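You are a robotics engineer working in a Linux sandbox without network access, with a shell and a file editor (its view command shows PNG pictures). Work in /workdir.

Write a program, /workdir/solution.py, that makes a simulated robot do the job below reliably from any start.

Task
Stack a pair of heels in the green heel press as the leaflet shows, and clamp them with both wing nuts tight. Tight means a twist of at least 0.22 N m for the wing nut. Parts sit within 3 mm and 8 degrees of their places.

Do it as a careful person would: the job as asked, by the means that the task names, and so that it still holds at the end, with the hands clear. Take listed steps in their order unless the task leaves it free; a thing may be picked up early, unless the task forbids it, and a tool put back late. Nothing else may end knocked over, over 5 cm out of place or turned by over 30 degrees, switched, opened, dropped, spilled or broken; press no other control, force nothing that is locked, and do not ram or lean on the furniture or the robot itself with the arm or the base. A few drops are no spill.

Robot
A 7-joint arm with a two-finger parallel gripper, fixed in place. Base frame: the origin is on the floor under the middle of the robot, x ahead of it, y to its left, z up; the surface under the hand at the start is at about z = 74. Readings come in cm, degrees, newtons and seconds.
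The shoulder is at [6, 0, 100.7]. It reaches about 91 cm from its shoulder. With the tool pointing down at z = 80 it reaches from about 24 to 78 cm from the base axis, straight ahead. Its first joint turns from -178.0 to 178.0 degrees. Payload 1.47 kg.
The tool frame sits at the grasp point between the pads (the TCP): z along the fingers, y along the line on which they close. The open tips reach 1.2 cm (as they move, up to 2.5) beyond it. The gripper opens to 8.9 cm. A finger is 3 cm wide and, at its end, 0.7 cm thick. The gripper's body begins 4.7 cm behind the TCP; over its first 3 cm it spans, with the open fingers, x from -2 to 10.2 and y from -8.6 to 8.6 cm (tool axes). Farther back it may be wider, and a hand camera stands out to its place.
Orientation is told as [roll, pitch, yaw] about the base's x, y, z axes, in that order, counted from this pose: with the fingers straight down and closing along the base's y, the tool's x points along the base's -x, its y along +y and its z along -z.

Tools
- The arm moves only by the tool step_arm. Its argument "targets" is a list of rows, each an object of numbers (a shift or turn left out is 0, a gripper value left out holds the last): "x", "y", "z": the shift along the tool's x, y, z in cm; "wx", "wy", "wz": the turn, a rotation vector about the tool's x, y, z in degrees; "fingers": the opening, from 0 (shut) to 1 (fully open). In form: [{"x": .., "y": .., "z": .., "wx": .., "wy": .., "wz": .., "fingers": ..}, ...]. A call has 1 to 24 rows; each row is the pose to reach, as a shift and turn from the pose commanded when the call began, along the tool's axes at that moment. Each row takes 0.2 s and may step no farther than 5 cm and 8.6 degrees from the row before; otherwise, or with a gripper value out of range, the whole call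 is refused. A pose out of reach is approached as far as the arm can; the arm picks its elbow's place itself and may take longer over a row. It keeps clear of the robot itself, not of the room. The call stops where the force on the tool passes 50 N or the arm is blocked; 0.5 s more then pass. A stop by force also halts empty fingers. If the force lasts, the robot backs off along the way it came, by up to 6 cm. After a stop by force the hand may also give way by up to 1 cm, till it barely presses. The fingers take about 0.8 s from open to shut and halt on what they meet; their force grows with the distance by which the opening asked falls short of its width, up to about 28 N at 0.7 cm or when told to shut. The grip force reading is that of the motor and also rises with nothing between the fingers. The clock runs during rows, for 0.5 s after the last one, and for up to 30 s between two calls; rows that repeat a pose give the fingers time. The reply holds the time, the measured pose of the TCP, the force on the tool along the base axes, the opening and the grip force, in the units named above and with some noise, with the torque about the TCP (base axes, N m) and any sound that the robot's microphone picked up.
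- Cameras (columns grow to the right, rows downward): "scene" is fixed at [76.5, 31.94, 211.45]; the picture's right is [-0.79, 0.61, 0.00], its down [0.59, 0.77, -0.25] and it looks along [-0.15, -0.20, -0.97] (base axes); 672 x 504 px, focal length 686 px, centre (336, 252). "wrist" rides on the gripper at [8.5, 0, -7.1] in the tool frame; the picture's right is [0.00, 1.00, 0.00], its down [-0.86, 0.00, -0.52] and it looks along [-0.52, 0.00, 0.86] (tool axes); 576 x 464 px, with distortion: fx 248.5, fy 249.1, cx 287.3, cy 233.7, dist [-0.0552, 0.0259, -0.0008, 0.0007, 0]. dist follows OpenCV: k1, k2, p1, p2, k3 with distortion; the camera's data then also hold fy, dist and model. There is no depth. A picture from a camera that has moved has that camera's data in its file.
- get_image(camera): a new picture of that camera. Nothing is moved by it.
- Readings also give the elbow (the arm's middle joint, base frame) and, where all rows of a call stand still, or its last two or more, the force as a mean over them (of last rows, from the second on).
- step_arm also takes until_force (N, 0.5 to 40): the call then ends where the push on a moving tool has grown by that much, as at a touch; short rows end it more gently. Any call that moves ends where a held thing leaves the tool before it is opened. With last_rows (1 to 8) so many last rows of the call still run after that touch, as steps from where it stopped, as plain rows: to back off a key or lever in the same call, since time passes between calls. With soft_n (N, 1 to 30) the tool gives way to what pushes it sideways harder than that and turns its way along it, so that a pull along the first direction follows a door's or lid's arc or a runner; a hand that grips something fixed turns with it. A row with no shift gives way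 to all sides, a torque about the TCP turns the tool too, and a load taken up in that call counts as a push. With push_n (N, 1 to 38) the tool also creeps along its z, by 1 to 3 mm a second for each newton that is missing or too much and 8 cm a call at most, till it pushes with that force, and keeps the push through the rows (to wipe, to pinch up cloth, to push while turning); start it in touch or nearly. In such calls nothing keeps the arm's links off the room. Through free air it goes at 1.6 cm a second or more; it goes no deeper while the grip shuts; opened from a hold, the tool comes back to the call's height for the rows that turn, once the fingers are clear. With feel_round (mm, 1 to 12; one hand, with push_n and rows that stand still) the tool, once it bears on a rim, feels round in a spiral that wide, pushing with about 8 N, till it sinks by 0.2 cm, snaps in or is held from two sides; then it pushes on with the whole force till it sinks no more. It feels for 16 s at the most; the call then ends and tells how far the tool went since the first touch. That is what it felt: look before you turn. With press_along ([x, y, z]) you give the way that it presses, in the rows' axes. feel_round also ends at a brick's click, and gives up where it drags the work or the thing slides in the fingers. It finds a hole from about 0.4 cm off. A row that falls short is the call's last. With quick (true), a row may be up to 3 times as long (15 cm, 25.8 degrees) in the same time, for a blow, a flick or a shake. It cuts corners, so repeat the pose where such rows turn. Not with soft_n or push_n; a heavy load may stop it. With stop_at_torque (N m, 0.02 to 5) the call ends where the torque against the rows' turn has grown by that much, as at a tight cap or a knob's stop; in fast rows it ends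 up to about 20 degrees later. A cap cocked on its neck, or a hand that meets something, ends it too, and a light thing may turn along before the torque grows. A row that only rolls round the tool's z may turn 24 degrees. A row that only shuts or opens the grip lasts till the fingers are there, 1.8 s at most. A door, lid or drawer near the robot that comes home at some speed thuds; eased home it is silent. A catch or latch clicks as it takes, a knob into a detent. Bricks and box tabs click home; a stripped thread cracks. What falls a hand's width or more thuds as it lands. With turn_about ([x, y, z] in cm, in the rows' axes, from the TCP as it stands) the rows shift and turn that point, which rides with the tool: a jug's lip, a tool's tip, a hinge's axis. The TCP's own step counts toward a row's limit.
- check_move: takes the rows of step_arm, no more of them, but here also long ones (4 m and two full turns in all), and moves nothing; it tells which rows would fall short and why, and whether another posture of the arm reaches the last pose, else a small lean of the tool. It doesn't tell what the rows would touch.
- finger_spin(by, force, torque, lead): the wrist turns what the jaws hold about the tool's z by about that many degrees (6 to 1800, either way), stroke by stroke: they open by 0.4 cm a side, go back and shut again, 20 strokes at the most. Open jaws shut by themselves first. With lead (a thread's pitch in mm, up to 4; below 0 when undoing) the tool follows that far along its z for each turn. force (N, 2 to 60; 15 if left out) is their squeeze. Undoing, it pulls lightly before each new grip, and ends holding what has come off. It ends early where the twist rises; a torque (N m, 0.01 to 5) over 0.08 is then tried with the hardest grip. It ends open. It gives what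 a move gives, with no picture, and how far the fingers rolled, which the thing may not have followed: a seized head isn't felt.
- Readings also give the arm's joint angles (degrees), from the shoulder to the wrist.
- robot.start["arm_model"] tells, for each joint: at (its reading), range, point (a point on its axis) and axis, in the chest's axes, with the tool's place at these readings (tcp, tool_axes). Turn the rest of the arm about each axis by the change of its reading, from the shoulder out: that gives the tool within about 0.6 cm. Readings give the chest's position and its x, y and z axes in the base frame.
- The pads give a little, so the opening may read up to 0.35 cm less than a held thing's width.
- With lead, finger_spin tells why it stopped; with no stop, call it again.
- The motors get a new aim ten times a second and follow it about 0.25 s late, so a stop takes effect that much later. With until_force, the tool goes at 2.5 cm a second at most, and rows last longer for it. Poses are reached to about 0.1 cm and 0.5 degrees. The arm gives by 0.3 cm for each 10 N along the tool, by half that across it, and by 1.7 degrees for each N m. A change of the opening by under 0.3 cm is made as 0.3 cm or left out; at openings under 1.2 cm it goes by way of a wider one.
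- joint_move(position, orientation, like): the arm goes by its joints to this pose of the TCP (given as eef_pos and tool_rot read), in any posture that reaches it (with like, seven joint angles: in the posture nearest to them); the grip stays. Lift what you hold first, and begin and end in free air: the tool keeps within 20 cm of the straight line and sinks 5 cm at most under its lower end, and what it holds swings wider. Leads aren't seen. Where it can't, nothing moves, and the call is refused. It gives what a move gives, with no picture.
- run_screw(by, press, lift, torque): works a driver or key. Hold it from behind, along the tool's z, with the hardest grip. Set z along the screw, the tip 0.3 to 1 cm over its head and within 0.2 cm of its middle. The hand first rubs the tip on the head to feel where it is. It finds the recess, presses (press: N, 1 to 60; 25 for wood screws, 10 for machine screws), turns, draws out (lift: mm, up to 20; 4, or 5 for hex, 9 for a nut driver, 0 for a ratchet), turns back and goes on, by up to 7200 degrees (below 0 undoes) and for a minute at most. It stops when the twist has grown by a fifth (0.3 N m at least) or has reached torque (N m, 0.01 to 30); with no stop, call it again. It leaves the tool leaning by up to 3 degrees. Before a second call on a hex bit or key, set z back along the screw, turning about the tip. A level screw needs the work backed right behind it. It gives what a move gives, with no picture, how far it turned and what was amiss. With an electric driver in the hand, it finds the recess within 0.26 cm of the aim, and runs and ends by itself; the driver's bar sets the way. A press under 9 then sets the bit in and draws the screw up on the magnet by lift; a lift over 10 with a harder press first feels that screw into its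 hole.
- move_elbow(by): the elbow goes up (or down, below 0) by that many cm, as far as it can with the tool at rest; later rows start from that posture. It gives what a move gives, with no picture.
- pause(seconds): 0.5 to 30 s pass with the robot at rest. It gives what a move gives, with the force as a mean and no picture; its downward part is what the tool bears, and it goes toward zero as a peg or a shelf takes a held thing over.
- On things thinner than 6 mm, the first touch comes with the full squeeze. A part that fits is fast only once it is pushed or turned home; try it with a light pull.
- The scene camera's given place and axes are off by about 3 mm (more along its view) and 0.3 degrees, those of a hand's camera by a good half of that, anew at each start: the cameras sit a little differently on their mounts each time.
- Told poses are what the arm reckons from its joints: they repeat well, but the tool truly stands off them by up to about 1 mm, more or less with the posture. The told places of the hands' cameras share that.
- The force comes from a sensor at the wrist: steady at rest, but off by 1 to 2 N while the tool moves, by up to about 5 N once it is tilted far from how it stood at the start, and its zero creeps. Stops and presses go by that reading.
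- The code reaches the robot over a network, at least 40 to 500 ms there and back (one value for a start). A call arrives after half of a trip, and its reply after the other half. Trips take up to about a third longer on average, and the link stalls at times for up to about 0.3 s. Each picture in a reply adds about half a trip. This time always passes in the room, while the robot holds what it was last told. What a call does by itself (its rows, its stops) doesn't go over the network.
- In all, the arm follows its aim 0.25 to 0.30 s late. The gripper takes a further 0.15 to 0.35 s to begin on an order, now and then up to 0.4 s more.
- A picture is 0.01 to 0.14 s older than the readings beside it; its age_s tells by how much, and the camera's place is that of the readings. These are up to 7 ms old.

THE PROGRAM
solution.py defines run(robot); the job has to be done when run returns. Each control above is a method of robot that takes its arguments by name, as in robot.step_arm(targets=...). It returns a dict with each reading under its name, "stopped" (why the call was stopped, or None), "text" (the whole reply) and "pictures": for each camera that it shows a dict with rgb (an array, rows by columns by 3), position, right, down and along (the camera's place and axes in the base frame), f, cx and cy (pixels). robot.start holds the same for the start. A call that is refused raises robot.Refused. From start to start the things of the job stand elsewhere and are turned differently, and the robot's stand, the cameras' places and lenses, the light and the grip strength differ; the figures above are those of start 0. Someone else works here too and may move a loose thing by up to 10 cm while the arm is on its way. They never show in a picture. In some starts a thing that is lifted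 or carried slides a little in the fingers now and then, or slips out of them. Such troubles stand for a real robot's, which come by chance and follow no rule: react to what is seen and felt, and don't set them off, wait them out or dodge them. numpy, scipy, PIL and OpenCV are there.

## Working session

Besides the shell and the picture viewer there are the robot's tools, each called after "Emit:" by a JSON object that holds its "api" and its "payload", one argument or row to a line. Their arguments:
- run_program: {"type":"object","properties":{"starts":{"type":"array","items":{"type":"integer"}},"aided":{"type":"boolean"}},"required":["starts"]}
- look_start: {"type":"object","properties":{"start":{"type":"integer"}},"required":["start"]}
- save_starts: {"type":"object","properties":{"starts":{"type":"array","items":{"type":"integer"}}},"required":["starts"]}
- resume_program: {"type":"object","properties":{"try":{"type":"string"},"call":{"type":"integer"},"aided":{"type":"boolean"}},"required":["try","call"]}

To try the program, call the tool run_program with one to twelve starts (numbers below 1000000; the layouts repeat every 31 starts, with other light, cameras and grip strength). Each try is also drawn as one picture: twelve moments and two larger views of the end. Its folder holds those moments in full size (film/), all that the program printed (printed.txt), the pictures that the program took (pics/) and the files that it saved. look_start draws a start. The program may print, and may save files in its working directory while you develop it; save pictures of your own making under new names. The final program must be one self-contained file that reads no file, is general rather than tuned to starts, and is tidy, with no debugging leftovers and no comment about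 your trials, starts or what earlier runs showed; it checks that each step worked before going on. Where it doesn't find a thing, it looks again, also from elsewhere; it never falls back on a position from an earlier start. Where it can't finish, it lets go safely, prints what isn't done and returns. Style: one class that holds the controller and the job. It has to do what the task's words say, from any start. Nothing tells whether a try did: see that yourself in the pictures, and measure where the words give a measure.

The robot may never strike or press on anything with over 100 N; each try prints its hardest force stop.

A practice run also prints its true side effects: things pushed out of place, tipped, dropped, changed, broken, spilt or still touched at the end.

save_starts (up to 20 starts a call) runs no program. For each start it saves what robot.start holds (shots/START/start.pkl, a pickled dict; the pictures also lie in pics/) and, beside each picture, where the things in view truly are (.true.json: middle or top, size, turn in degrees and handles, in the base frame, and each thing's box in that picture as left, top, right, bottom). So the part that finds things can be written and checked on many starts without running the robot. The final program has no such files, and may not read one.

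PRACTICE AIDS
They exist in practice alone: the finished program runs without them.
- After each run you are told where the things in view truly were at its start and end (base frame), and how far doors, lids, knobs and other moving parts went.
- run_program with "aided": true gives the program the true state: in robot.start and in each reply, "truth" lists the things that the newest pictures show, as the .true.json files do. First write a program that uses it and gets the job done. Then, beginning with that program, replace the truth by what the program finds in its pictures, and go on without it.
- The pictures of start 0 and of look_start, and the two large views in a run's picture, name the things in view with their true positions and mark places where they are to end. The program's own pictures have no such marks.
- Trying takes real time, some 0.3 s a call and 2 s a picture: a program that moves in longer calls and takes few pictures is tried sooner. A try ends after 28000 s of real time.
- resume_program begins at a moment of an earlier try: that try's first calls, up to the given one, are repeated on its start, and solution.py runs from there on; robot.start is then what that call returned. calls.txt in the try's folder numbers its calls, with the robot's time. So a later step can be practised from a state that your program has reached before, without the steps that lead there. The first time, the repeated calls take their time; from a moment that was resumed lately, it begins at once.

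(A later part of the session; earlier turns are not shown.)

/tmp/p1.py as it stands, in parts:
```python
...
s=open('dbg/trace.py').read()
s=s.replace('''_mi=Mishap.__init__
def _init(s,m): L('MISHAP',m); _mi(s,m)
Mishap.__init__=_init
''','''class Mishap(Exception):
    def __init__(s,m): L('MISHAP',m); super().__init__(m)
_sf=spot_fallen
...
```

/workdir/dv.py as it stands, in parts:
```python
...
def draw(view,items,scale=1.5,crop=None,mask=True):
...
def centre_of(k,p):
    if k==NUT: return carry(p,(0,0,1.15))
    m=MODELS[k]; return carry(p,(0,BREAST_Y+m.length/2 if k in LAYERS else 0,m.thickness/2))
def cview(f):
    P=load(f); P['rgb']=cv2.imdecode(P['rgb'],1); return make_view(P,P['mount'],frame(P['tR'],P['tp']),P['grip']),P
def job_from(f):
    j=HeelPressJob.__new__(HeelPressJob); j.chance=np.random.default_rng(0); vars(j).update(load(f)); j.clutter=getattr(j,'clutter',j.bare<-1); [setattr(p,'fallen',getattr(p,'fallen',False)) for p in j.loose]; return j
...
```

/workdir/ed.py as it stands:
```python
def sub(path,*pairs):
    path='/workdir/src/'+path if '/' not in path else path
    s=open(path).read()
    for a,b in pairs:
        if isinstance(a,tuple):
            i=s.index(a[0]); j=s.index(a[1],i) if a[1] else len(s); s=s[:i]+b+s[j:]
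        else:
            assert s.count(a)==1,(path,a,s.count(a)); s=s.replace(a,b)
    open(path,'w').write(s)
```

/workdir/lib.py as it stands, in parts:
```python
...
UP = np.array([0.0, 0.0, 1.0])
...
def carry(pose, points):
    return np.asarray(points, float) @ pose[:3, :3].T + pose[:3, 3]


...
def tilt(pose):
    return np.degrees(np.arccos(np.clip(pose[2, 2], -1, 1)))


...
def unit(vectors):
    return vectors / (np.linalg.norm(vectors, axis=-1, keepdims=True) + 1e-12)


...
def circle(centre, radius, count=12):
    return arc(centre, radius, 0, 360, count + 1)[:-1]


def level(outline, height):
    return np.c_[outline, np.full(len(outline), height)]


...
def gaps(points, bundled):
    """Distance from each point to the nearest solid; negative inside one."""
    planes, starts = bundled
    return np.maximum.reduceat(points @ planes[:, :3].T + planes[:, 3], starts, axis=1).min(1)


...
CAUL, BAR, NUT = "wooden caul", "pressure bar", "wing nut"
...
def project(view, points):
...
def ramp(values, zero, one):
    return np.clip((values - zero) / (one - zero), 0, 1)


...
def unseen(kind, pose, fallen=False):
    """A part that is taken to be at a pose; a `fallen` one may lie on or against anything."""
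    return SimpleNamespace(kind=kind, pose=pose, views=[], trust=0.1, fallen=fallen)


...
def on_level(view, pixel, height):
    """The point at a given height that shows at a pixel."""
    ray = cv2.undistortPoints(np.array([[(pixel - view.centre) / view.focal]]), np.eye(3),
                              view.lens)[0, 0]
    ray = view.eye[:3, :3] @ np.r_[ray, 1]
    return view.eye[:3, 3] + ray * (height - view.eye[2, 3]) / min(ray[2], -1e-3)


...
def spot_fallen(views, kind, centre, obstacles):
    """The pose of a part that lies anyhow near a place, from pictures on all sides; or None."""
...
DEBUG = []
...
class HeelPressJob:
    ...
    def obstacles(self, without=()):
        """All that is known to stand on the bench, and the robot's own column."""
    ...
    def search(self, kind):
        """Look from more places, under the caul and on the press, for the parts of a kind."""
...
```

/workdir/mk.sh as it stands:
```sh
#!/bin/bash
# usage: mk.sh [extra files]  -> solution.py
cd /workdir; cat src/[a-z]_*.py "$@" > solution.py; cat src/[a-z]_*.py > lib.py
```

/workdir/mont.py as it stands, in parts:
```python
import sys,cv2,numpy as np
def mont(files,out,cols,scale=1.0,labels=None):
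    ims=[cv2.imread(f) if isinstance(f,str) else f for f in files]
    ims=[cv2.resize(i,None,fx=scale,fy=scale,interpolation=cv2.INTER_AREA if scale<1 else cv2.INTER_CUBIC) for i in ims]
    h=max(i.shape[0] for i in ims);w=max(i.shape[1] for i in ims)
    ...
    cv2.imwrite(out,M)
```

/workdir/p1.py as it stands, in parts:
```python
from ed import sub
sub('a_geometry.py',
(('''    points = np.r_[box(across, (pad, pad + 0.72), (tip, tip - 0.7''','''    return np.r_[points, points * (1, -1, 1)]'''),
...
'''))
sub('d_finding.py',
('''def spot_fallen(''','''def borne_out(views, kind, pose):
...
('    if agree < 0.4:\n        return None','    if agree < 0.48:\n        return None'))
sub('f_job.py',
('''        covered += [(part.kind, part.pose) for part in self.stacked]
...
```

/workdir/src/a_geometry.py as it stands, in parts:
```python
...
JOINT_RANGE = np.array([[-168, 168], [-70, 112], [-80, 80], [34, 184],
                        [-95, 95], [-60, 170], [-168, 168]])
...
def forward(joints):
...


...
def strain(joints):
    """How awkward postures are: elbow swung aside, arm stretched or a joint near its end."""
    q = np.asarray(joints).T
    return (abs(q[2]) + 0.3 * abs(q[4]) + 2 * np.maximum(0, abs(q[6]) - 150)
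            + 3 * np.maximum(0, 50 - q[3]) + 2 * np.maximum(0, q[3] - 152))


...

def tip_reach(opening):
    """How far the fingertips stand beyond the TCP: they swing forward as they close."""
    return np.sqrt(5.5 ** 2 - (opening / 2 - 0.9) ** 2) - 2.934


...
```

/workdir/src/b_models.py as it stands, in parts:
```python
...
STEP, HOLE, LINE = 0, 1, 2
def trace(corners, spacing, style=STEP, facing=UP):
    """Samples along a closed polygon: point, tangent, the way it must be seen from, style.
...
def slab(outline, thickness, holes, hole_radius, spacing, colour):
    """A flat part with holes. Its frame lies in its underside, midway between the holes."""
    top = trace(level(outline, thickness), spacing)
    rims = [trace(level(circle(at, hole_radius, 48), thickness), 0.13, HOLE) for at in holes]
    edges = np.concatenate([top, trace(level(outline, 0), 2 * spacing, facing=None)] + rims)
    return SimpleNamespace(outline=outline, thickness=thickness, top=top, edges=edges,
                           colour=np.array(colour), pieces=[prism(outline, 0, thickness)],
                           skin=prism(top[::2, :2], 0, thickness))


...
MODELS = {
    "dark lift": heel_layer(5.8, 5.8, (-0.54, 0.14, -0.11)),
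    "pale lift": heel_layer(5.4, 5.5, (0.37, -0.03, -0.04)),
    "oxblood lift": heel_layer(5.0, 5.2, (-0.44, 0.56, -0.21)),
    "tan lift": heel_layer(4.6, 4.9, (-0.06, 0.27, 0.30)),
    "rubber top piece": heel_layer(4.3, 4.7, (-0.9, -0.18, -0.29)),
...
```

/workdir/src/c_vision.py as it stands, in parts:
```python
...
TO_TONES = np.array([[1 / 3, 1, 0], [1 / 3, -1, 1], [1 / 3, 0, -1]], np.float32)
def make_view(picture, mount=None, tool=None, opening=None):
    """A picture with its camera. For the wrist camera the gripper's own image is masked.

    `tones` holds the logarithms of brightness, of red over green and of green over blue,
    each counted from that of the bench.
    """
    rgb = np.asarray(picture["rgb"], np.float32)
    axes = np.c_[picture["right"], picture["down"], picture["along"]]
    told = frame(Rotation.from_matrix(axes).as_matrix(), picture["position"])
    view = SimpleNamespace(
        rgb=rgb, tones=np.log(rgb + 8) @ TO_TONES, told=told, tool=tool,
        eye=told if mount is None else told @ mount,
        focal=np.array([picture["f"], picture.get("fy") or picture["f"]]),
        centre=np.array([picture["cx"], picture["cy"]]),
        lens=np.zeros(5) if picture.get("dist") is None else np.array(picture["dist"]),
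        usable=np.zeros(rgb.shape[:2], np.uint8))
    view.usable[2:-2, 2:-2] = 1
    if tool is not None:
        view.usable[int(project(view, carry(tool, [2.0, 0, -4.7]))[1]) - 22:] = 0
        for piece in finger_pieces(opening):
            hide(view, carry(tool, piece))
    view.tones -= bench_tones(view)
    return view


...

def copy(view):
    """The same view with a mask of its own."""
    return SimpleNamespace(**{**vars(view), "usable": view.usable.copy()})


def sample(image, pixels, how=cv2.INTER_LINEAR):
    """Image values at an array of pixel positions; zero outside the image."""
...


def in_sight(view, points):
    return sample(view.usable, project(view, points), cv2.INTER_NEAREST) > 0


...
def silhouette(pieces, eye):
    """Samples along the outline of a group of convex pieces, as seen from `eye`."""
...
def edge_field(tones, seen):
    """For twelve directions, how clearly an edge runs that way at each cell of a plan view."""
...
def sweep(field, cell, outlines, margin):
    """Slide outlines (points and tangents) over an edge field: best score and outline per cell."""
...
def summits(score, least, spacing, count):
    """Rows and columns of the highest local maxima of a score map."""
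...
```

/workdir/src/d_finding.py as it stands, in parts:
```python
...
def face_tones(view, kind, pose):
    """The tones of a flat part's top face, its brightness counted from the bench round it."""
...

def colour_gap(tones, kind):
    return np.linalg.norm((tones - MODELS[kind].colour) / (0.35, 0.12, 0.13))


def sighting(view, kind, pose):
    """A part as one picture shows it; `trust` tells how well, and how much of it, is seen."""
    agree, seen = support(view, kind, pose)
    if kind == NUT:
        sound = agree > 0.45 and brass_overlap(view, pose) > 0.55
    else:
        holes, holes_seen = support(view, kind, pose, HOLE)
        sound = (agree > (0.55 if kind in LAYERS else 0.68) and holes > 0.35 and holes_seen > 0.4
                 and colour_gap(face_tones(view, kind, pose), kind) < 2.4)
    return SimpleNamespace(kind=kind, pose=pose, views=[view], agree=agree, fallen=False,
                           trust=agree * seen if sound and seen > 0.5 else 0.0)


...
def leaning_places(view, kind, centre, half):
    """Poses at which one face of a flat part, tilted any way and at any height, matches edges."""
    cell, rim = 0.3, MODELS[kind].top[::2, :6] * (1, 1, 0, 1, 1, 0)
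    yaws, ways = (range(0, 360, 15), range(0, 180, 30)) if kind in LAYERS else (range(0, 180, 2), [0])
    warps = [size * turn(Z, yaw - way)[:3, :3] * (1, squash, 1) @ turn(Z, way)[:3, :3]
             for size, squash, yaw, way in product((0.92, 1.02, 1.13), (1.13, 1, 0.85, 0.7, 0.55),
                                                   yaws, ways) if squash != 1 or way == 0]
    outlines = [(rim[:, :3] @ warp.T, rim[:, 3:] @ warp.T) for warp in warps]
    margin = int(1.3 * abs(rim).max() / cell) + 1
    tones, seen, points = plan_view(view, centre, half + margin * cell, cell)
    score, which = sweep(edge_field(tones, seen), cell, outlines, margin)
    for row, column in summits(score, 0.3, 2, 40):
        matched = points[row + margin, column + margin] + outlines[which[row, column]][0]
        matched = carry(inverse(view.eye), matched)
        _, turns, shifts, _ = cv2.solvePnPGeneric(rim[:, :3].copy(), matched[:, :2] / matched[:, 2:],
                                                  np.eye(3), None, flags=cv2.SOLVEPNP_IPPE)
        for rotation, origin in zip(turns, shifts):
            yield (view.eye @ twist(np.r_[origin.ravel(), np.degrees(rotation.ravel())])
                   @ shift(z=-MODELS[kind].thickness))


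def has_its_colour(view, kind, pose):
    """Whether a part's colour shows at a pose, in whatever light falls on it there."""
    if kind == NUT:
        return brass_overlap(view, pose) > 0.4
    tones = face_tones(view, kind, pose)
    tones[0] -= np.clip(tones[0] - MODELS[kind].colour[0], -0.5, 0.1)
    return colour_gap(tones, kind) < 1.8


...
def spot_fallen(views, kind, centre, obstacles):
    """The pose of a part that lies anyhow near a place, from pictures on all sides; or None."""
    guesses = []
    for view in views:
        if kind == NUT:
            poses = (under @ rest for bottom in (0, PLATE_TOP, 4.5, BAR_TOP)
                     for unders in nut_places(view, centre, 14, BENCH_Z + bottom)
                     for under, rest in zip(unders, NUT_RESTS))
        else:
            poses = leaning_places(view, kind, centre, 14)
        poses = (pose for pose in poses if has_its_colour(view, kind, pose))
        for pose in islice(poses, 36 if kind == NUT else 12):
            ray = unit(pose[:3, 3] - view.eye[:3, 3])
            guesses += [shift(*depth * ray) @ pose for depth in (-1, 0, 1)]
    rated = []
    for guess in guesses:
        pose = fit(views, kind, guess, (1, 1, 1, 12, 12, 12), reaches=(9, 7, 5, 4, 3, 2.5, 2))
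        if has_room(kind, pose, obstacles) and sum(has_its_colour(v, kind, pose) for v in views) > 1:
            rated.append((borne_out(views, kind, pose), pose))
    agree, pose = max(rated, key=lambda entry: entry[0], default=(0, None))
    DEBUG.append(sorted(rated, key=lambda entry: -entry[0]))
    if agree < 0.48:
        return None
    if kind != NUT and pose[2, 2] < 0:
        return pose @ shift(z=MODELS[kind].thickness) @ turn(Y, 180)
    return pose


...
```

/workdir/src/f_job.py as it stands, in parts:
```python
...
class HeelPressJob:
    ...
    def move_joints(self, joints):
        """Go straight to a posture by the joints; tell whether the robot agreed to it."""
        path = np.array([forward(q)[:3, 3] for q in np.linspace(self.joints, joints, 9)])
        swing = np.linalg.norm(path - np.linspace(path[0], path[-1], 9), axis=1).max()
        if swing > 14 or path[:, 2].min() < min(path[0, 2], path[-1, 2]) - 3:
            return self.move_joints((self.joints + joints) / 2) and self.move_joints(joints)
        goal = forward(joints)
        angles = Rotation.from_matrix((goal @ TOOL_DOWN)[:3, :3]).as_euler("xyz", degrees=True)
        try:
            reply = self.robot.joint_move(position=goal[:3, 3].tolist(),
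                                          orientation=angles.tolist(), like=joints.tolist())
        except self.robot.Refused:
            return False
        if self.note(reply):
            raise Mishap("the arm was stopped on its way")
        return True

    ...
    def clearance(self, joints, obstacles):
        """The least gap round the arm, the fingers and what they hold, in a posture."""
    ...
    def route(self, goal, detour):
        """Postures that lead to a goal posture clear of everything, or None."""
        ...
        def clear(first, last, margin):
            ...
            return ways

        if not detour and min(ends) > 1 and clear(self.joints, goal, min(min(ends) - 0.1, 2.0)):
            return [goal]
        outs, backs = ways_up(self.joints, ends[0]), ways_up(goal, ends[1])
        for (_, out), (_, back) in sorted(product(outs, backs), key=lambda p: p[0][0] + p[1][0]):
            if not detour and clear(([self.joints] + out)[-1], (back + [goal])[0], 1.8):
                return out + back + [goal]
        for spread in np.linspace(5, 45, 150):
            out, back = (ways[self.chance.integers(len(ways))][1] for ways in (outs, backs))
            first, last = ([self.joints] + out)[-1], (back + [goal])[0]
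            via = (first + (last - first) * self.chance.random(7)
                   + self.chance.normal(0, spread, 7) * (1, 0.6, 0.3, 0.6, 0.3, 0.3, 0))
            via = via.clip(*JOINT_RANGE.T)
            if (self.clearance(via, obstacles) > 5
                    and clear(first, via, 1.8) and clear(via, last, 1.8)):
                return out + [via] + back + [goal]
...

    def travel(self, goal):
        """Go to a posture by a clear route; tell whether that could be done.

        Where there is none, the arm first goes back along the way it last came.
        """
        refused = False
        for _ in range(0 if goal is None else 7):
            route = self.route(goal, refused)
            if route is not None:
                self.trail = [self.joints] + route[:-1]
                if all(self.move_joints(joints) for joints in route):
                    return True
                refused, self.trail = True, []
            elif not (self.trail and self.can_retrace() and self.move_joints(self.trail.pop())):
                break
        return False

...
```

```bash
cd /workdir && cat > /tmp/e3.py <<'EOF'
import sys; sys.path.insert(0,'/workdir')
from ed import sub
sub('a_geometry.py',
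('''    """How awkward postures are: elbow swung aside, arm stretched or a joint near its end."""''',
 '''    """How awkward postures are: elbow aside, arm stretched, wrist bent back, a joint at its end."""'''),
('''            + 3 * np.maximum(0, 50 - q[3]) + 2 * np.maximum(0, q[3] - 152))''',
'''            + 3 * np.maximum(0, 50 - q[3]) + 2 * np.maximum(0, q[3] - 152)
            + np.clip(15 - 3 * q[5], 0, 60))'''))
sub('f_job.py',
(('        for spread in np.linspace(5, 45, 150):','    def travel('),'''        routes = []
        for spread in np.linspace(5, 45, 150):
            out, back = (ways[self.chance.integers(len(ways))][1] for ways in (outs, backs))
            first, last = ([self.joints] + out)[-1], (back + [goal])[0]
            via = (first + (last - first) * self.chance.random(7)
                   + self.chance.normal(0, spread, 7) * (1, 0.6, 0.3, 0.6, 0.3, 0.3, 0))
            via = via.clip(*JOINT_RANGE.T)
            if (len(routes) < 8 and self.clearance(via, obstacles) > 5
                    and clear(first, via, 1.8) and clear(via, last, 1.8)):
                routes.append(out + [via] + back + [goal])
        return min(routes, key=lambda route: path_length([self.joints] + route), default=None)

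'''))
sub('a_geometry.py',
('''def tip_reach(opening):''','''def tool_path(first, last):
    """Where the TCP passes while the joints go evenly from one posture to another."""
    return np.array([forward(joints)[:3, 3] for joints in np.linspace(first, last, 9)])


def path_length(route):
    points = np.concatenate([tool_path(*leg) for leg in zip(route, route[1:])])
    return np.linalg.norm(np.diff(points, axis=0), axis=1).sum()


def tip_reach(opening):'''))
sub('f_job.py',
("        path = np.array([forward(q)[:3, 3] for q in np.linspace(self.joints, joints, 9)])\n","        path = tool_path(self.joints, joints)\n"))
EOF
python /tmp/e3.py && ./mk.sh dbg/trace.py && grep -n "HUNT\|hunt starts\|DROP" runs/034_start108/log.txt | cut -c1-170 | tail -12; ls runs/034_start108/ | grep -E "^(c05|state05)" | tr '\n' ' '; grep -n "HUNT rubb\|hunt starts rubb\|DROP rubb\|grasp rubb" runs/034_start106/log.txt | cut -c1-200;  ls runs/034_start106/ | grep -E "^(c0[23]|state0[23])" | tr '\n' ' '
```

```text
918:hunt starts rubber top piece 765
931:HUNT rubber top piece views 4 False 0.29 cpu 7 False call 777
932:HUNT FAILED 777
964:hunt starts rubber top piece 806
977:HUNT rubber top piece views 4 False 0.40 cpu 7 False call 818
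978:HUNT FAILED 818
979:hunt starts rubber top piece 818
992:HUNT rubber top piece views 4 False 0 cpu 6 False call 830
993:HUNT FAILED 830
994:hunt starts rubber top piece 830
1007:HUNT rubber top piece views 4 False 0.29 cpu 7 False call 842
1008:HUNT FAILED 842
c0505.pkl c0510.pkl c0513.pkl c0516.pkl c0519.pkl c0521.pkl c0523.pkl c0526.pkl c0528.pkl c0530.pkl c0532.pkl c0534.pkl c0536.pkl c0538.pkl c0540.pkl c0542.pkl c0544.pkl c0546.pkl c0549.pkl c0552.pkl c0555.pkl c0558.pkl c0561.pkl c0564.pkl c0567.pkl c0570.pkl c0573.pkl c0576.pkl c0579.pkl c0582.pkl c0584.pkl c0586.pkl c0588.pkl c0591.pkl c0593.pkl c0595.pkl c0597.pkl c0599.pkl state0505.pkl state0519.pkl state0546.pkl state0558.pkl state0570.pkl state0584.pkl 435:  grasp rubber top piece (53.01 -10.91 73.99 y-113.4 t0.0) tool y-123 lean 0 span 5.0 open 6.5 cost -4 final True err [-0.15  0.07 -0.01] yaw -113/-114.0 tilt 0/0
475:  grasp rubber top piece (69.53 33.37 73.99 y69.5 t0.0) tool y70 lean 0 span 4.7 open 6.2 cost -7 final True err [-0.12 -0.01 -0.01] yaw 70/70.0 tilt 0/0
489:DROP rubber top piece [ 0.33 -0.47  1.58] [-3.1   1.53  1.75]
494:hunt starts rubber top piece 405
507:HUNT rubber top piece views 4 (62.34 3.25 77.52 y-100.6 t61.2) 0.53 cpu 6 err [-0.16  0.    0.01] yaw -101/-106.0 tilt 61/65 call 417
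511:  grasp rubber top piece (62.34 3.25 77.52 y-100.6 t61.2) tool y-105 lean 46 span 2.7 open 3.4 cost 83 final False err [-0.16  0.    0.01] yaw -101/-106.0 tilt 61/65
521:hunt starts rubber top piece 427
534:HUNT rubber top piece views 4 (62.93 1.92 77.00 y-34.3 t65.0) 0.48 cpu 6 err [-0.44 -0.22 -0.36] yaw -34/-104.0 tilt 65/48 call 439
539:  grasp rubber top piece (62.93 1.92 77.00 y-34.3 t65.0) tool y45 lean 60 span 2.0 open 2.7 cost 88 final False err [-0.44 -0.22 -0.36] yaw -34/-104.0 tilt 65/48
546:hunt starts rubber top piece 447
560:HUNT rubber top piece views 4 (63.25 2.64 77.13 y-96.8 t29.8) 0.52 cpu 6 err [-0.11 -0.04 -0.03] yaw -97/-104.0 tilt 30/49 call 460
564:  grasp rubber top piece (63.25 2.64 77.13 y-96.8 t29.8) tool y120 lean 45 span 3.7 open 4.8 cost 100 final False err [-0.11 -0.04 -0.03] yaw -97/-104.0 tilt 30/49
574:hunt starts rubber top piece 470
587:HUNT rubber top piece views 4 (63.95 2.49 76.98 y-109.9 t26.7) 0.52 cpu 6 err [-0.19  0.04 -0.08] yaw -110/-117.0 tilt 27/41 call 482
591:  grasp rubber top piece (63.95 2.49 76.98 y-109.9 t26.7) tool y75 lean 36 span 5.0 open 6.1 cost 26 final True err [-0.19  0.04 -0.08] yaw -110/-117.0 tilt 27/41
c0205.pkl c0208.pkl c0211.pkl c0214.pkl c0217.pkl c0220.pkl c0227.pkl c0232.pkl c0239.pkl c0242.pkl c0250.pkl c0255.pkl c0262.pkl c0264.pkl c0272.pkl c0279.pkl c0282.pkl c0285.pkl c0288.pkl c0291.pkl c0293.pkl c0295.pkl c0297.pkl c0300.pkl c0303.pkl c0306.pkl c0309.pkl c0311.pkl c0318.pkl c0323.pkl c0325.pkl c0337.pkl c0345.pkl c0349.pkl c0356.pkl c0359.pkl c0367.pkl c0372.pkl c0378.pkl c0380.pkl c0382.pkl c0388.pkl c0390.pkl c0398.pkl state0205.pkl state0217.pkl state0239.pkl state0262.pkl state0279.pkl state0291.pkl state0295.pkl state0297.pkl state0309.pkl state0337.pkl state0356.pkl state0388.pkl 
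```

```bash
cd /workdir && cat > t23.py <<'EOF'
import sys
from dv import *
run=sys.argv[1]; kind=sys.argv[2]; rows=[]
for group in sys.argv[3:]:
    ims=[]
    for n in group.split(','):
        v,P=cview(f'runs/{run}/c{int(n):04d}.pkl'); c=np.r_[P['press'][:2,3],77]
        T=[t for t in P['truth'] if t['name'].startswith(kind)]
        T=min(T,key=lambda t:np.linalg.norm(np.array(t['centre'])-c)+50*(t['tilt']<3)) if T else dict(centre=c)
        ims.append(draw(v,[],3,(T['centre'],60),False))
    print(T); rows.append(np.hstack(ims))
cv2.imwrite('v/a.png',np.vstack(rows))
EOF
python t23.py 034_start108 rubber 510,513,516,519 549,552,555,558 | cut -c1-200; cp v/a.png v/b.png; ls runs/034_start106/ | grep -E "^(c04|state04)" | tr '\n' ' '; python t23.py 034_start106 rubber 430,433,436,439 451,454,457,460 | cut -c1-200; python -c "
import cv2,numpy as np
cv2.imwrite('/workdir/v/a.png',np.vstack([cv2.imread('/workdir/v/b.png'),cv2.imread('/workdir/v/a.png')]))"
```

```text
{'name': 'rubber top piece', 'centre': [44.7, -2.0, 77.7], 'size': [4.3, 4.7, 0.8], 'yaw': 156.0, 'tilt': 62, 'foot_top_z': [75.2, 80.2]}
{'name': 'rubber top piece', 'centre': [44.7, -2.0, 77.7], 'size': [4.3, 4.7, 0.8], 'yaw': 156.0, 'tilt': 62, 'foot_top_z': [75.2, 80.2]}
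c0405.pkl c0408.pkl c0411.pkl c0414.pkl c0417.pkl c0419.pkl c0427.pkl c0430.pkl c0433.pkl c0436.pkl c0439.pkl c0442.pkl c0447.pkl c0451.pkl c0454.pkl c0457.pkl c0460.pkl c0462.pkl c0470.pkl c0473.pkl c0476.pkl c0479.pkl c0482.pkl c0484.pkl c0491.pkl c0496.pkl state0405.pkl state0417.pkl state0427.pkl state0439.pkl state0447.pkl state0460.pkl state0470.pkl state0482.pkl {'name': 'rubber top piece', 'centre': [63.5, 2.5, 77.5], 'size': [4.3, 4.7, 0.8], 'yaw': -104.0, 'tilt': 48, 'foot_top_z': [75.1, 79.9]}
{'name': 'rubber top piece', 'centre': [63.5, 2.5, 77.5], 'size': [4.3, 4.7, 0.8], 'yaw': -104.0, 'tilt': 49, 'foot_top_z': [75.1, 79.9]}
```

View /workdir/v/a.png

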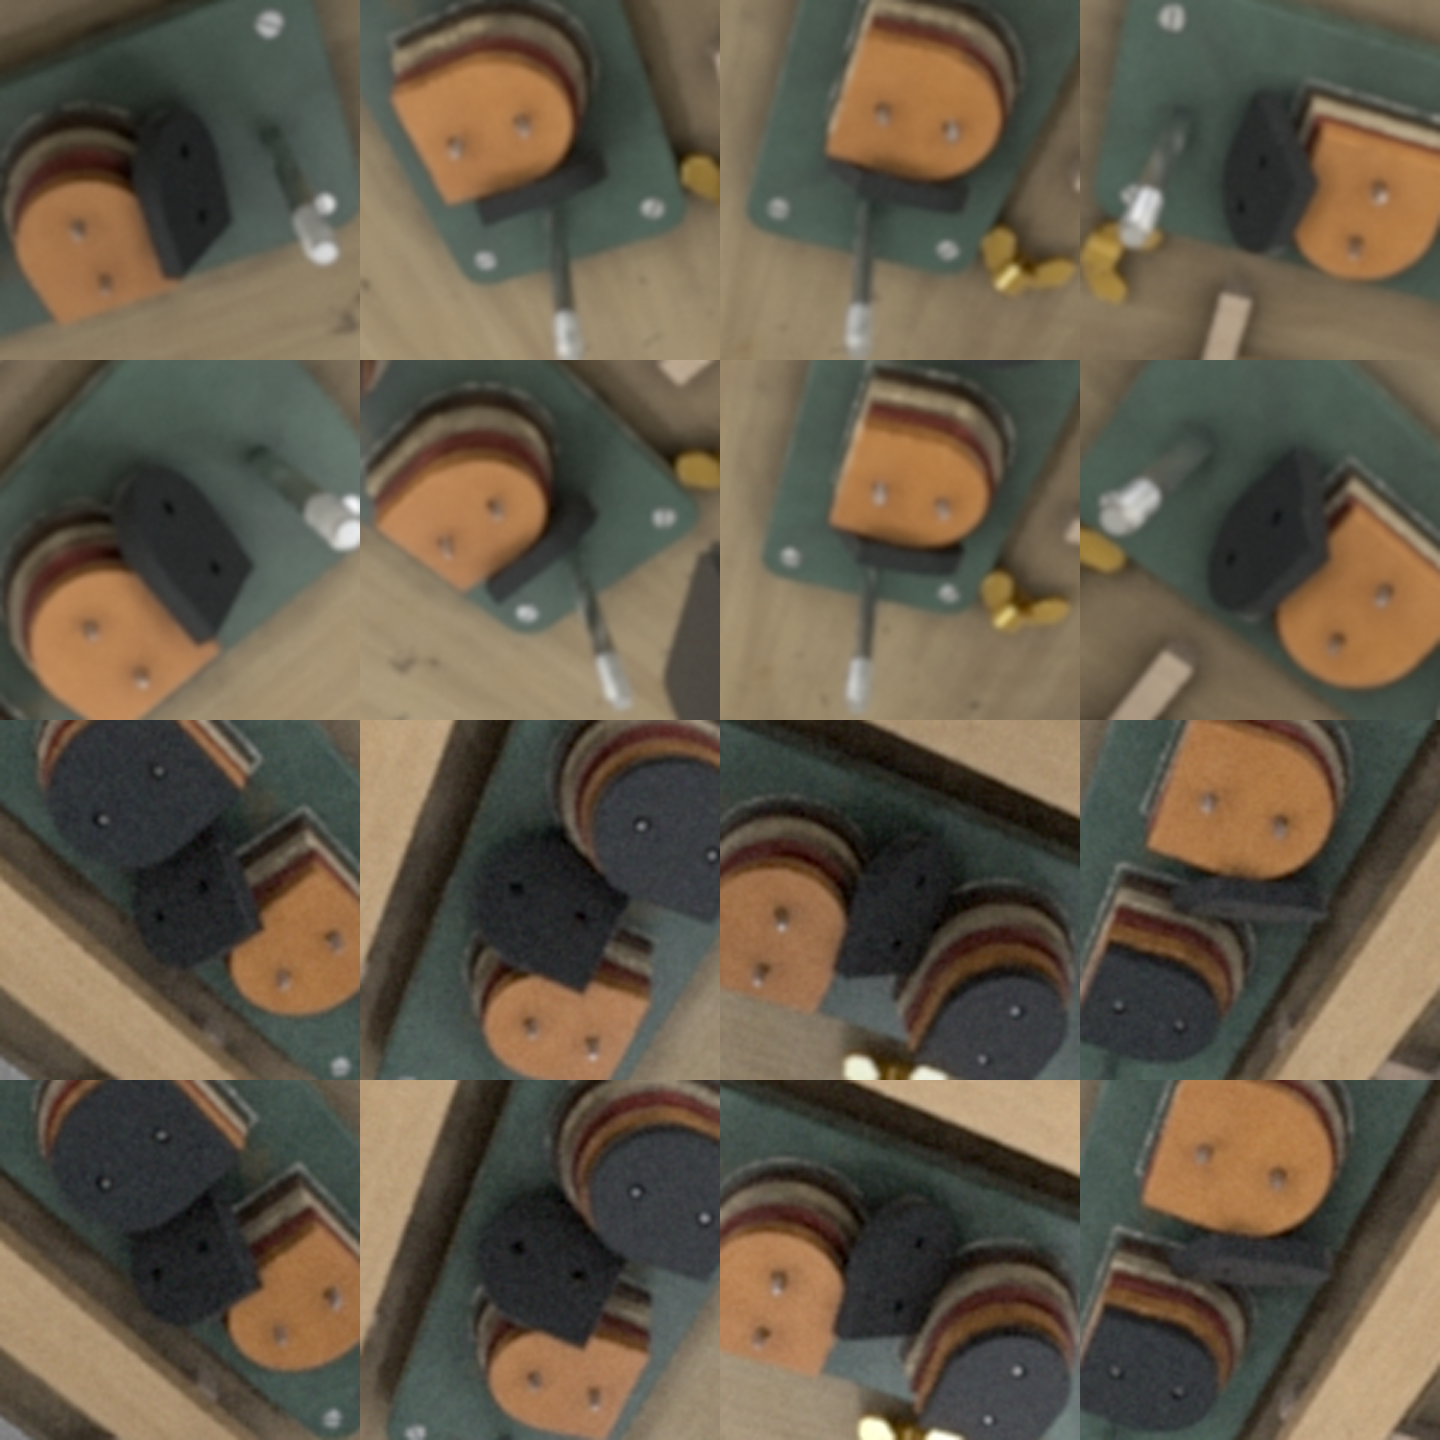

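```bash
cd /workdir && cat > t24.py <<'EOF'
import sys
from dv import *
rows=[]
for run,group in (('034_start108',(510,513,516,519)),('034_start106',(430,433,436,439))):
    ims=[[],[],[]]
    for n in group:
        v,P=cview(f'runs/{run}/c{int(n):04d}.pkl'); c=np.r_[P['press'][:2,3],77]
        T=[t for t in P['truth'] if t['name'].startswith('rub')]
        T=min(T,key=lambda t:np.linalg.norm(np.array(t['centre'])-c)+50*(t['tilt']<3))
        t=cv2.GaussianBlur(v.tones,(0,0),1.2); p=project(v,np.array(T['centre'])).round().astype(int)
        pl=project(v,carry(P['press'],[[0,3.8,1.6],[-9,-2.5,1.6],[9,-2.5,1.6],[0,-3.5,1.6]])).round().astype(int)
        print(n,t[p[1],p[0]],'plate',*[t[q[1],q[0]] for q in pl if q[1]<464 and q[0]<576])
        t=t[p[1]-60:p[1]+60,p[0]-60:p[0]+60]
        for k,(lo,hi) in enumerate(((-1.8,0.4),(-.55,0.1),(-.5,0.1))): ims[k].append(cv2.resize(ramp(t[...,k],lo,hi)*255,None,fx=2,fy=2))
    rows+=[np.hstack(i) for i in ims]
cv2.imwrite('v/a.png',np.hstack([np.vstack(rows[:3]),np.vstack(rows[3:])])[::1,::1])
EOF
python t24.py
```

```text
510 [-1.3  -0.19 -0.29] plate [-0.67 -0.34 -0.14] [-0.79 -0.16 -0.28] [-0.45 -0.3  -0.21] [-0.38 -0.27 -0.19]
513 [-1.13 -0.08 -0.19] plate [-0.7  -0.33 -0.15] [-0.45 -0.31 -0.17] [-0.97 -0.19 -0.23] [-0.5  -0.32 -0.19]
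516 [-1.14 -0.07 -0.19] plate [-0.69 -0.34 -0.15] [-0.51 -0.33 -0.16] [-0.65 -0.35 -0.16] [-0.61 -0.36 -0.15]
519 [-1.32 -0.18 -0.28] plate [-0.71 -0.33 -0.14] [-0.47 -0.32 -0.17] [-0.62 -0.35 -0.16] [-0.62 -0.36 -0.14]
430 [-1.44 -0.16 -0.3 ] plate [-1.51 -0.17 -0.24] [-0.59 -0.35 -0.16] [-0.6  -0.4  -0.14] [-0.65 -0.37 -0.14]
433 [-1.42 -0.15 -0.25] plate [-1.5  -0.25 -0.22] [-0.29  0.01 -0.06] [-0.47 -0.31 -0.19] [-0.59 -0.27 -0.21]
436 [-1.29 -0.2  -0.24] plate [-1.39 -0.21 -0.18] [-0.43 -0.31 -0.18] [-0.27 -0.23 -0.23] [-0.28 -0.27 -0.21]
439 [-1.12 -0.15 -0.27] plate [-1.25 -0.15 -0.27] [-0.57 -0.34 -0.16] [-0.56 -0.34 -0.16] [-0.63 -0.37 -0.14][ WARN:0@0.665] global loadsave.cpp:1063 imwrite_ Unsupported depth image for selected encoder is fallbacked to CV_8U.
```

View /workdir/v/a.png

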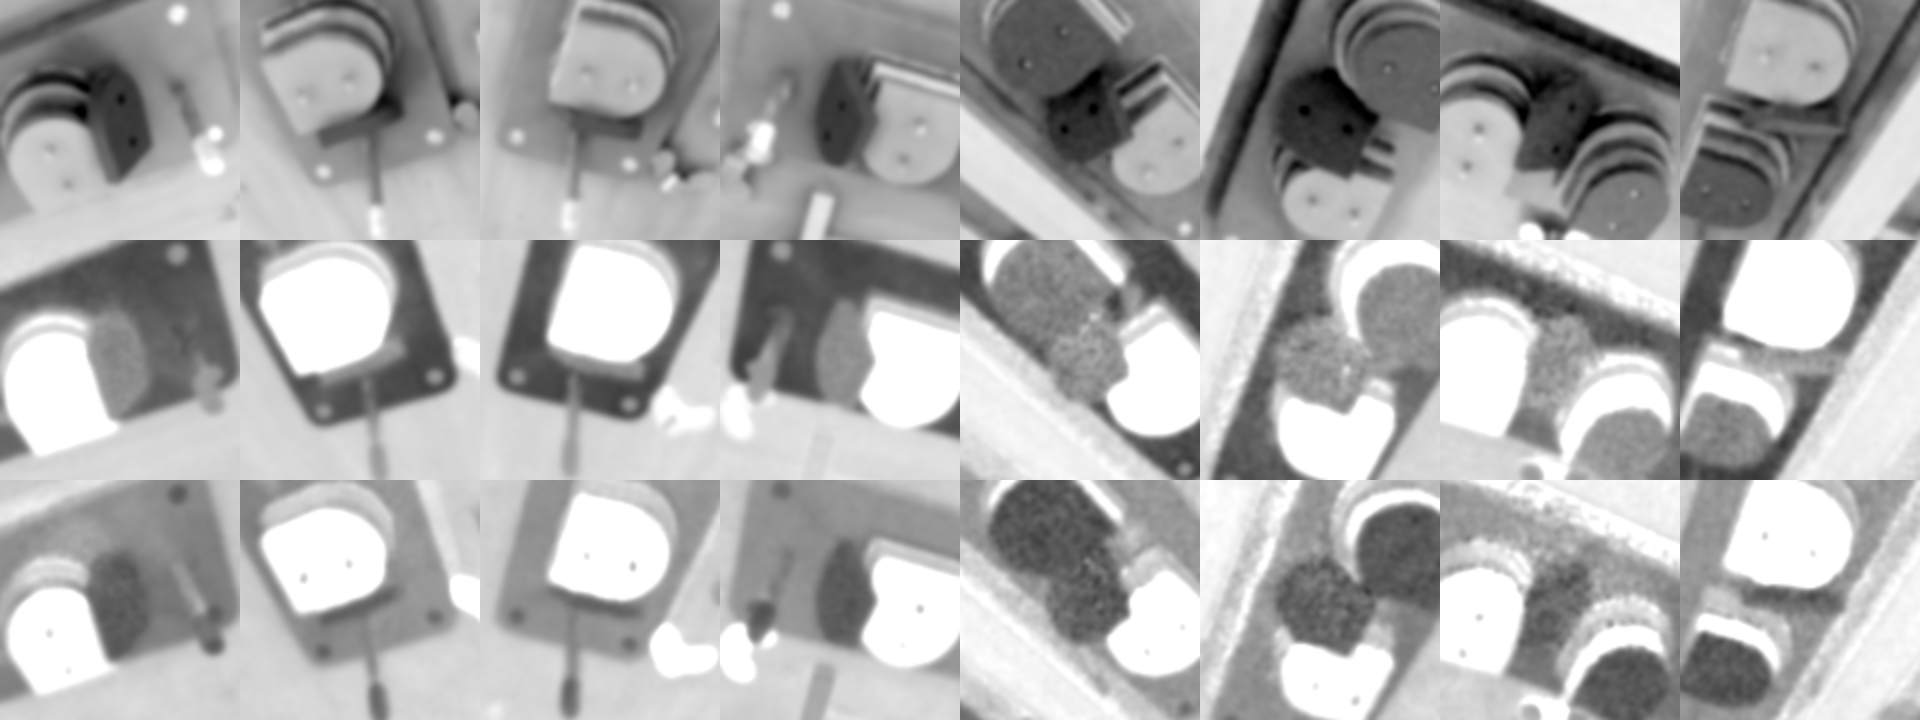

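```bash
cd /workdir && cat > t25.py <<'EOF'
import sys,re
from dv import *
from multiprocessing import Pool
cases=[]
for f in sorted(glob.glob('runs/03[24]_*/log.txt')):
    run=f.split('/')[1]; cur=None; seen=0
    for ln in open(f):
        m=re.match(r'hunt starts (.*) (\d+)',ln)
        if m: cur=[m.group(1),int(m.group(2)),[]]
        m=re.search(r'#(\d+) picture',ln)
        if m and cur: cur[2].append(int(m.group(1)))
        if ln.startswith('HUNT') and 'FAILED' not in ln and cur:
            if not(run=='034_start108' and cur[1]>560): cases.append((run,*cur))
            cur=None
        if ln.startswith('FETCH'): cur=None
pat=sys.argv[1] if len(sys.argv)>1 else ''
cases=[c for c in cases if re.search(pat,c[1])]
def one(c):
    run,kind,st,pics=c
    j=job_from(f'runs/{run}/state{st:04d}.pkl'); V=[cview(f'runs/{run}/c{n:04d}.pkl') for n in pics]
    views=[v for v,_ in V]; centre=np.r_[np.mean([on_level(v,v.centre,77) for v in views],0)]
    j.loose=[unseen(k,p) for k,p in V[-1][1]['loose'] if k!=kind or np.linalg.norm(p[:2,3]-centre[:2])>14]; j.stacked=[unseen(k,p) for k,p in V[-1][1]['stacked']]
    t=time.process_time(); p=spot_fallen(views,kind,centre,j.obstacles()); t=time.process_time()-t
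    T=[t_ for v,P in V for t_ in P['truth'] or [] if t_['name']==kind and np.linalg.norm(np.array(t_['centre'])-centre)<16 and not any(s.kind==kind and np.linalg.norm(centre_of(kind,s.pose)-t_['centre'])<.7 for s in j.stacked)]
    R=lib.DEBUG[-1]
    if not R: return '%s %s %d none; truth %s'%(run[-3:],kind[:4],st,[(t_['centre'],t_['tilt']) for t_ in T[:1]])
    a,q=R[0]; c=centre_of(kind,q)
    if not T: return '%s %s %d %.2f NO TRUTH'%(run[-3:],kind[:4],st,a)
    t_=min(T,key=lambda t_:np.linalg.norm(c-t_['centre'])); fold=(lambda x:x) if kind==NUT else (lambda x:min(x,180-x))
    other=[b for b,r in R if np.linalg.norm(centre_of(kind,r)-c)>2.5]
    return '%s %s %d %.2f%s err %.2f tilt %.0f/%.0f next %.2f t%.0f'%(run[-3:],kind[:4],st,a,'' if p is not None else '(no)',np.linalg.norm(c-t_['centre']),fold(tilt(q)),fold(t_['tilt']),other[0] if other else 0,t)
cv2.setNumThreads(1)
with Pool(2) as P:
    R=P.map(one,cases,1)
for i in range(0,len(R),2): print(R[i].ljust(62),R[i+1] if i+1<len(R) else '')
EOF
export OMP_NUM_THREADS=1 OPENBLAS_NUM_THREADS=1; time python t25.py 'lift|rubber|caul|bar' | tee v/hunt0.txt
```

```text
100 oxbl 139 0.80 err 0.13 tilt 28/27 next 0.26 t4             100 oxbl 185 0.77 err 0.21 tilt 1/0 next 0.29 t5
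100 oxbl 232 0.83 err 0.23 tilt 20/20 next 0.00 t5             100 oxbl 254 0.83 err 0.13 tilt 23/21 next 0.00 t5
100 oxbl 277 0.83 err 0.17 tilt 25/24 next 0.36 t5             101 dark 79 0.75 err 0.21 tilt 1/0 next 0.36 t10
101 pale 207 0.81 err 0.28 tilt 15/14 next 0.37 t9             101 oxbl 277 0.75 err 0.18 tilt 25/25 next 0.00 t5
101 tan  327 0.80 err 0.22 tilt 35/34 next 0.00 t4             101 rubb 402 0.75 err 0.18 tilt 57/56 next 0.26 t4
101 rubb 468 0.68 err 0.24 tilt 2/0 next 0.38 t5               103 dark 57 0.76 err 0.07 tilt 0/0 next 0.39 t6
103 pale 144 0.80 err 0.10 tilt 14/14 next 0.79 t6             103 pale 210 0.77 err 0.12 tilt 10/11 next 0.39 t6
104 rubb 328 0.75 err 0.16 tilt 20/18 next 0.35 t5             105 pale 125 0.83 err 0.18 tilt 1/0 next 0.35 t5
105 oxbl 231 0.75 err 0.13 tilt 38/37 next 0.30 t3             106 dark 59 0.74 err 0.15 tilt 1/0 next 0.41 t5
106 oxbl 205 0.78 err 0.23 tilt 26/26 next 0.00 t3             106 tan  279 0.74 err 0.23 tilt 36/37 next 0.27 t3
106 tan  297 0.73 err 0.20 tilt 36/37 next 0.41 t4             106 rubb 405 0.61 err 0.22 tilt 66/65 next 0.44 t4
106 rubb 427 0.62 err 0.15 tilt 49/48 next 0.45 t3             106 rubb 447 0.52 err 0.11 tilt 30/49 next 0.43 t4
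106 rubb 470 0.53 err 0.29 tilt 27/41 next 0.42 t4             107 pale 155 0.81 err 0.14 tilt 13/13 next 0.36 t5
107 oxbl 205 0.79 err 0.14 tilt 28/28 next 0.00 t2             107 wood 411 0.80 err 0.16 tilt 0/0 next 0.37 t8
108 dark 36 0.69 err 0.09 tilt 90/90 next 0.40 t6              108 dark 58 0.49 err 0.15 tilt 90/90 next 0.33 t7
108 dark 182 0.61 err 0.13 tilt 89/90 next 0.25 t8             108 pale 268 0.71 err 0.12 tilt 12/12 next 0.38 t7
108 tan  403 0.73 err 0.06 tilt 14/13 next 0.20 t6             108 rubb 473 0.49 err 0.09 tilt 1/0 next 0.32 t5
108 rubb 505 0.29(no) err 2.48 tilt 89/62 next 0.28 t7         108 rubb 546 0.41(no) err 0.60 tilt 53/62 next 0.34 t5
108 rubb 558 0.30(no) err 11.01 tilt 5/62 next 0.26 t6         111 dark 78 0.75 err 0.22 tilt 1/0 next 0.33 t9
111 oxbl 210 0.74 err 0.13 tilt 1/0 next 0.00 t3               111 rubb 347 0.72 err 0.18 tilt 2/0 next 0.65 t9
111 rubb 413 0.69 err 0.16 tilt 19/19 next 0.28 t8             112 dark 38 0.78 err 0.17 tilt 2/0 next 0.33 t7
112 pale 131 0.78 err 0.17 tilt 22/22 next 0.41 t8             112 pale 205 0.81 err 0.17 tilt 6/6 next 0.37 t9
112 oxbl 305 0.78 err 0.18 tilt 24/24 next 0.00 t3             112 rubb 465 0.68 err 0.15 tilt 1/0 next 0.37 t6
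112 pres 545 0.85 err 0.09 tilt 1/0 next 0.00 t11              113 dark 59 0.74 err 0.12 tilt 1/0 next 0.39 t8
113 oxbl 191 0.71 err 0.14 tilt 1/0 next 0.00 t5               
real	2m27.173s
user	4m44.844s
sys	0m0.453s
```

```bash
cd /workdir && cp -r src /tmp/src_before_sil && cat > /tmp/e4.py <<'EOF'
import sys; sys.path.insert(0,'/workdir')
from ed import sub
sub('b_models.py',
('''    rims = [trace(level(circle(at, hole_radius, 48), thickness), 0.13, HOLE) for at in holes]
''','''    rims = [trace(level(circle(at, hole_radius, 48), height), 0.13, HOLE, facing)
            for at, (height, facing) in product(holes, ((thickness, UP), (0, -UP)))]
'''))
sub('c_vision.py',
('''tones=np.log(rgb + 8) @ TO_TONES, told=told, tool=tool,''','''tones=np.log(rgb + 8) @ TO_TONES, told=told, in_front=None,'''),
('''def copy(view):
    """The same view with a mask of its own."""
    return SimpleNamespace(**{**vars(view), "usable": view.usable.copy()})''',
'''def copy(view, in_front=None):
    """The same view with a mask of its own, and with the solids that may hide what is sought."""
    return SimpleNamespace(**{**vars(view), "usable": view.usable.copy(), "in_front": in_front})'''),
('''    return sample(view.usable, project(view, points), cv2.INTER_NEAREST) > 0
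''','''    seen = sample(view.usable, project(view, points), cv2.INTER_NEAREST) > 0
    if view.in_front is not None:
        rays = points + np.array([0.6, 1.3, 2.2, 3.4])[:, None, None] * unit(view.eye[:3, 3] - points)
        seen &= (gaps(rays.reshape(-1, 3), view.in_front) > 0).reshape(4, -1).all(0)
    return seen
'''),
('''    if kind == NUT:
        return np.r_[silhouette(model.pieces, eye), model.edges[facing > 0.4]]
''','''    if kind == NUT:
        return np.r_[silhouette(model.pieces, eye), model.edges[facing > 0.4]]
    if view.in_front is not None:
        holes = model.edges[(facing > 0.3) & (model.edges[:, 9] == HOLE)]
        return np.r_[silhouette(model.pieces, eye)[::2], holes]
'''))
sub('d_finding.py',
('''def colour_gap(tones, kind):
    return np.linalg.norm((tones - MODELS[kind].colour) / (0.35, 0.12, 0.13))
''','''def colour_gap(tones, kind, shaded=False):
    """How far tones are from a part's colour; a `shaded` face may be darker than a level one."""
    gap = tones - MODELS[kind].colour
    gap[..., 0] -= shaded * np.clip(gap[..., 0], -0.5, 0.1)
    return np.linalg.norm(gap / (0.35, 0.12, 0.13), axis=-1)
'''),
('''    tones = face_tones(view, kind, pose)
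    tones[0] -= np.clip(tones[0] - MODELS[kind].colour[0], -0.5, 0.1)
    return colour_gap(tones, kind) < 1.8
''','''    return colour_gap(face_tones(view, kind, pose), kind, True) < 1.8
'''),
('''    score, which = sweep(edge_field(tones, seen), cell, outlines, margin)
    for row, column in summits(score, 0.3, 2, 40):''',
'''    coloured = cv2.dilate(ramp(colour_gap(tones, kind, True), 1.9, 1.3), np.ones((5, 5)))
    field = edge_field(tones, seen) * coloured.astype(np.float32)
    score, which = sweep(field, cell, outlines, margin)
    for row, column in summits(score, 0.25, 2, 40):'''),
('''    guesses = []
    for view in views:
        if kind == NUT:''','''    views, guesses = [copy(view, obstacles) for view in views], []
    for view in views:
        if kind == NUT:'''))
EOF
python /tmp/e4.py; grep -n "view.tool\b" src/*.py; ./mk.sh dbg/trace.py; export OMP_NUM_THREADS=1 OPENBLAS_NUM_THREADS=1; time python t25.py 'rubber|dark'
```

```text
101 dark 79 0.73 err 0.23 tilt 2/0 next 0.29 t13               101 rubb 402 0.70 err 0.19 tilt 57/56 next 0.22 t7
101 rubb 468 0.73 err 0.25 tilt 2/0 next 0.32 t8               103 dark 57 0.76 err 0.10 tilt 2/0 next 0.33 t14
104 rubb 328 0.76 err 0.16 tilt 21/18 next 0.36 t14            106 dark 59 0.73 err 0.14 tilt 2/0 next 0.37 t12
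106 rubb 405 0.66 err 0.21 tilt 65/65 next 0.35 t10            106 rubb 427 0.60 err 0.15 tilt 51/48 next 0.39 t10
106 rubb 447 0.51 err 0.77 tilt 67/49 next 0.44 t10            106 rubb 470 0.68 err 0.19 tilt 42/41 next 0.34 t9
108 dark 36 0.67 err 0.08 tilt 90/90 next 0.29 t12             108 dark 58 0.62 err 0.10 tilt 90/90 next 0.26 t9
108 dark 182 0.67 err 0.16 tilt 90/90 next 0.31 t9             108 rubb 473 0.51 err 0.20 tilt 9/0 next 0.26 t5
108 rubb 505 0.38(no) err 1.34 tilt 58/62 next 0.28 t6         108 rubb 546 0.67 err 0.08 tilt 63/62 next 0.25 t6
108 rubb 558 0.34(no) err 0.89 tilt 57/62 next 0.30 t7         111 dark 78 0.73 err 0.21 tilt 1/0 next 0.36 t9
111 rubb 347 0.76 err 0.19 tilt 3/0 next 0.72 t7               111 rubb 413 0.71 err 0.18 tilt 21/19 next 0.30 t6
112 dark 38 0.75 err 0.17 tilt 1/0 next 0.33 t9                112 rubb 465 0.68 err 0.14 tilt 1/0 next 0.33 t7
113 dark 59 0.72 err 0.13 tilt 1/0 next 0.39 t9                
real	1m50.857s
user	3m30.773s
sys	0m0.796s
```

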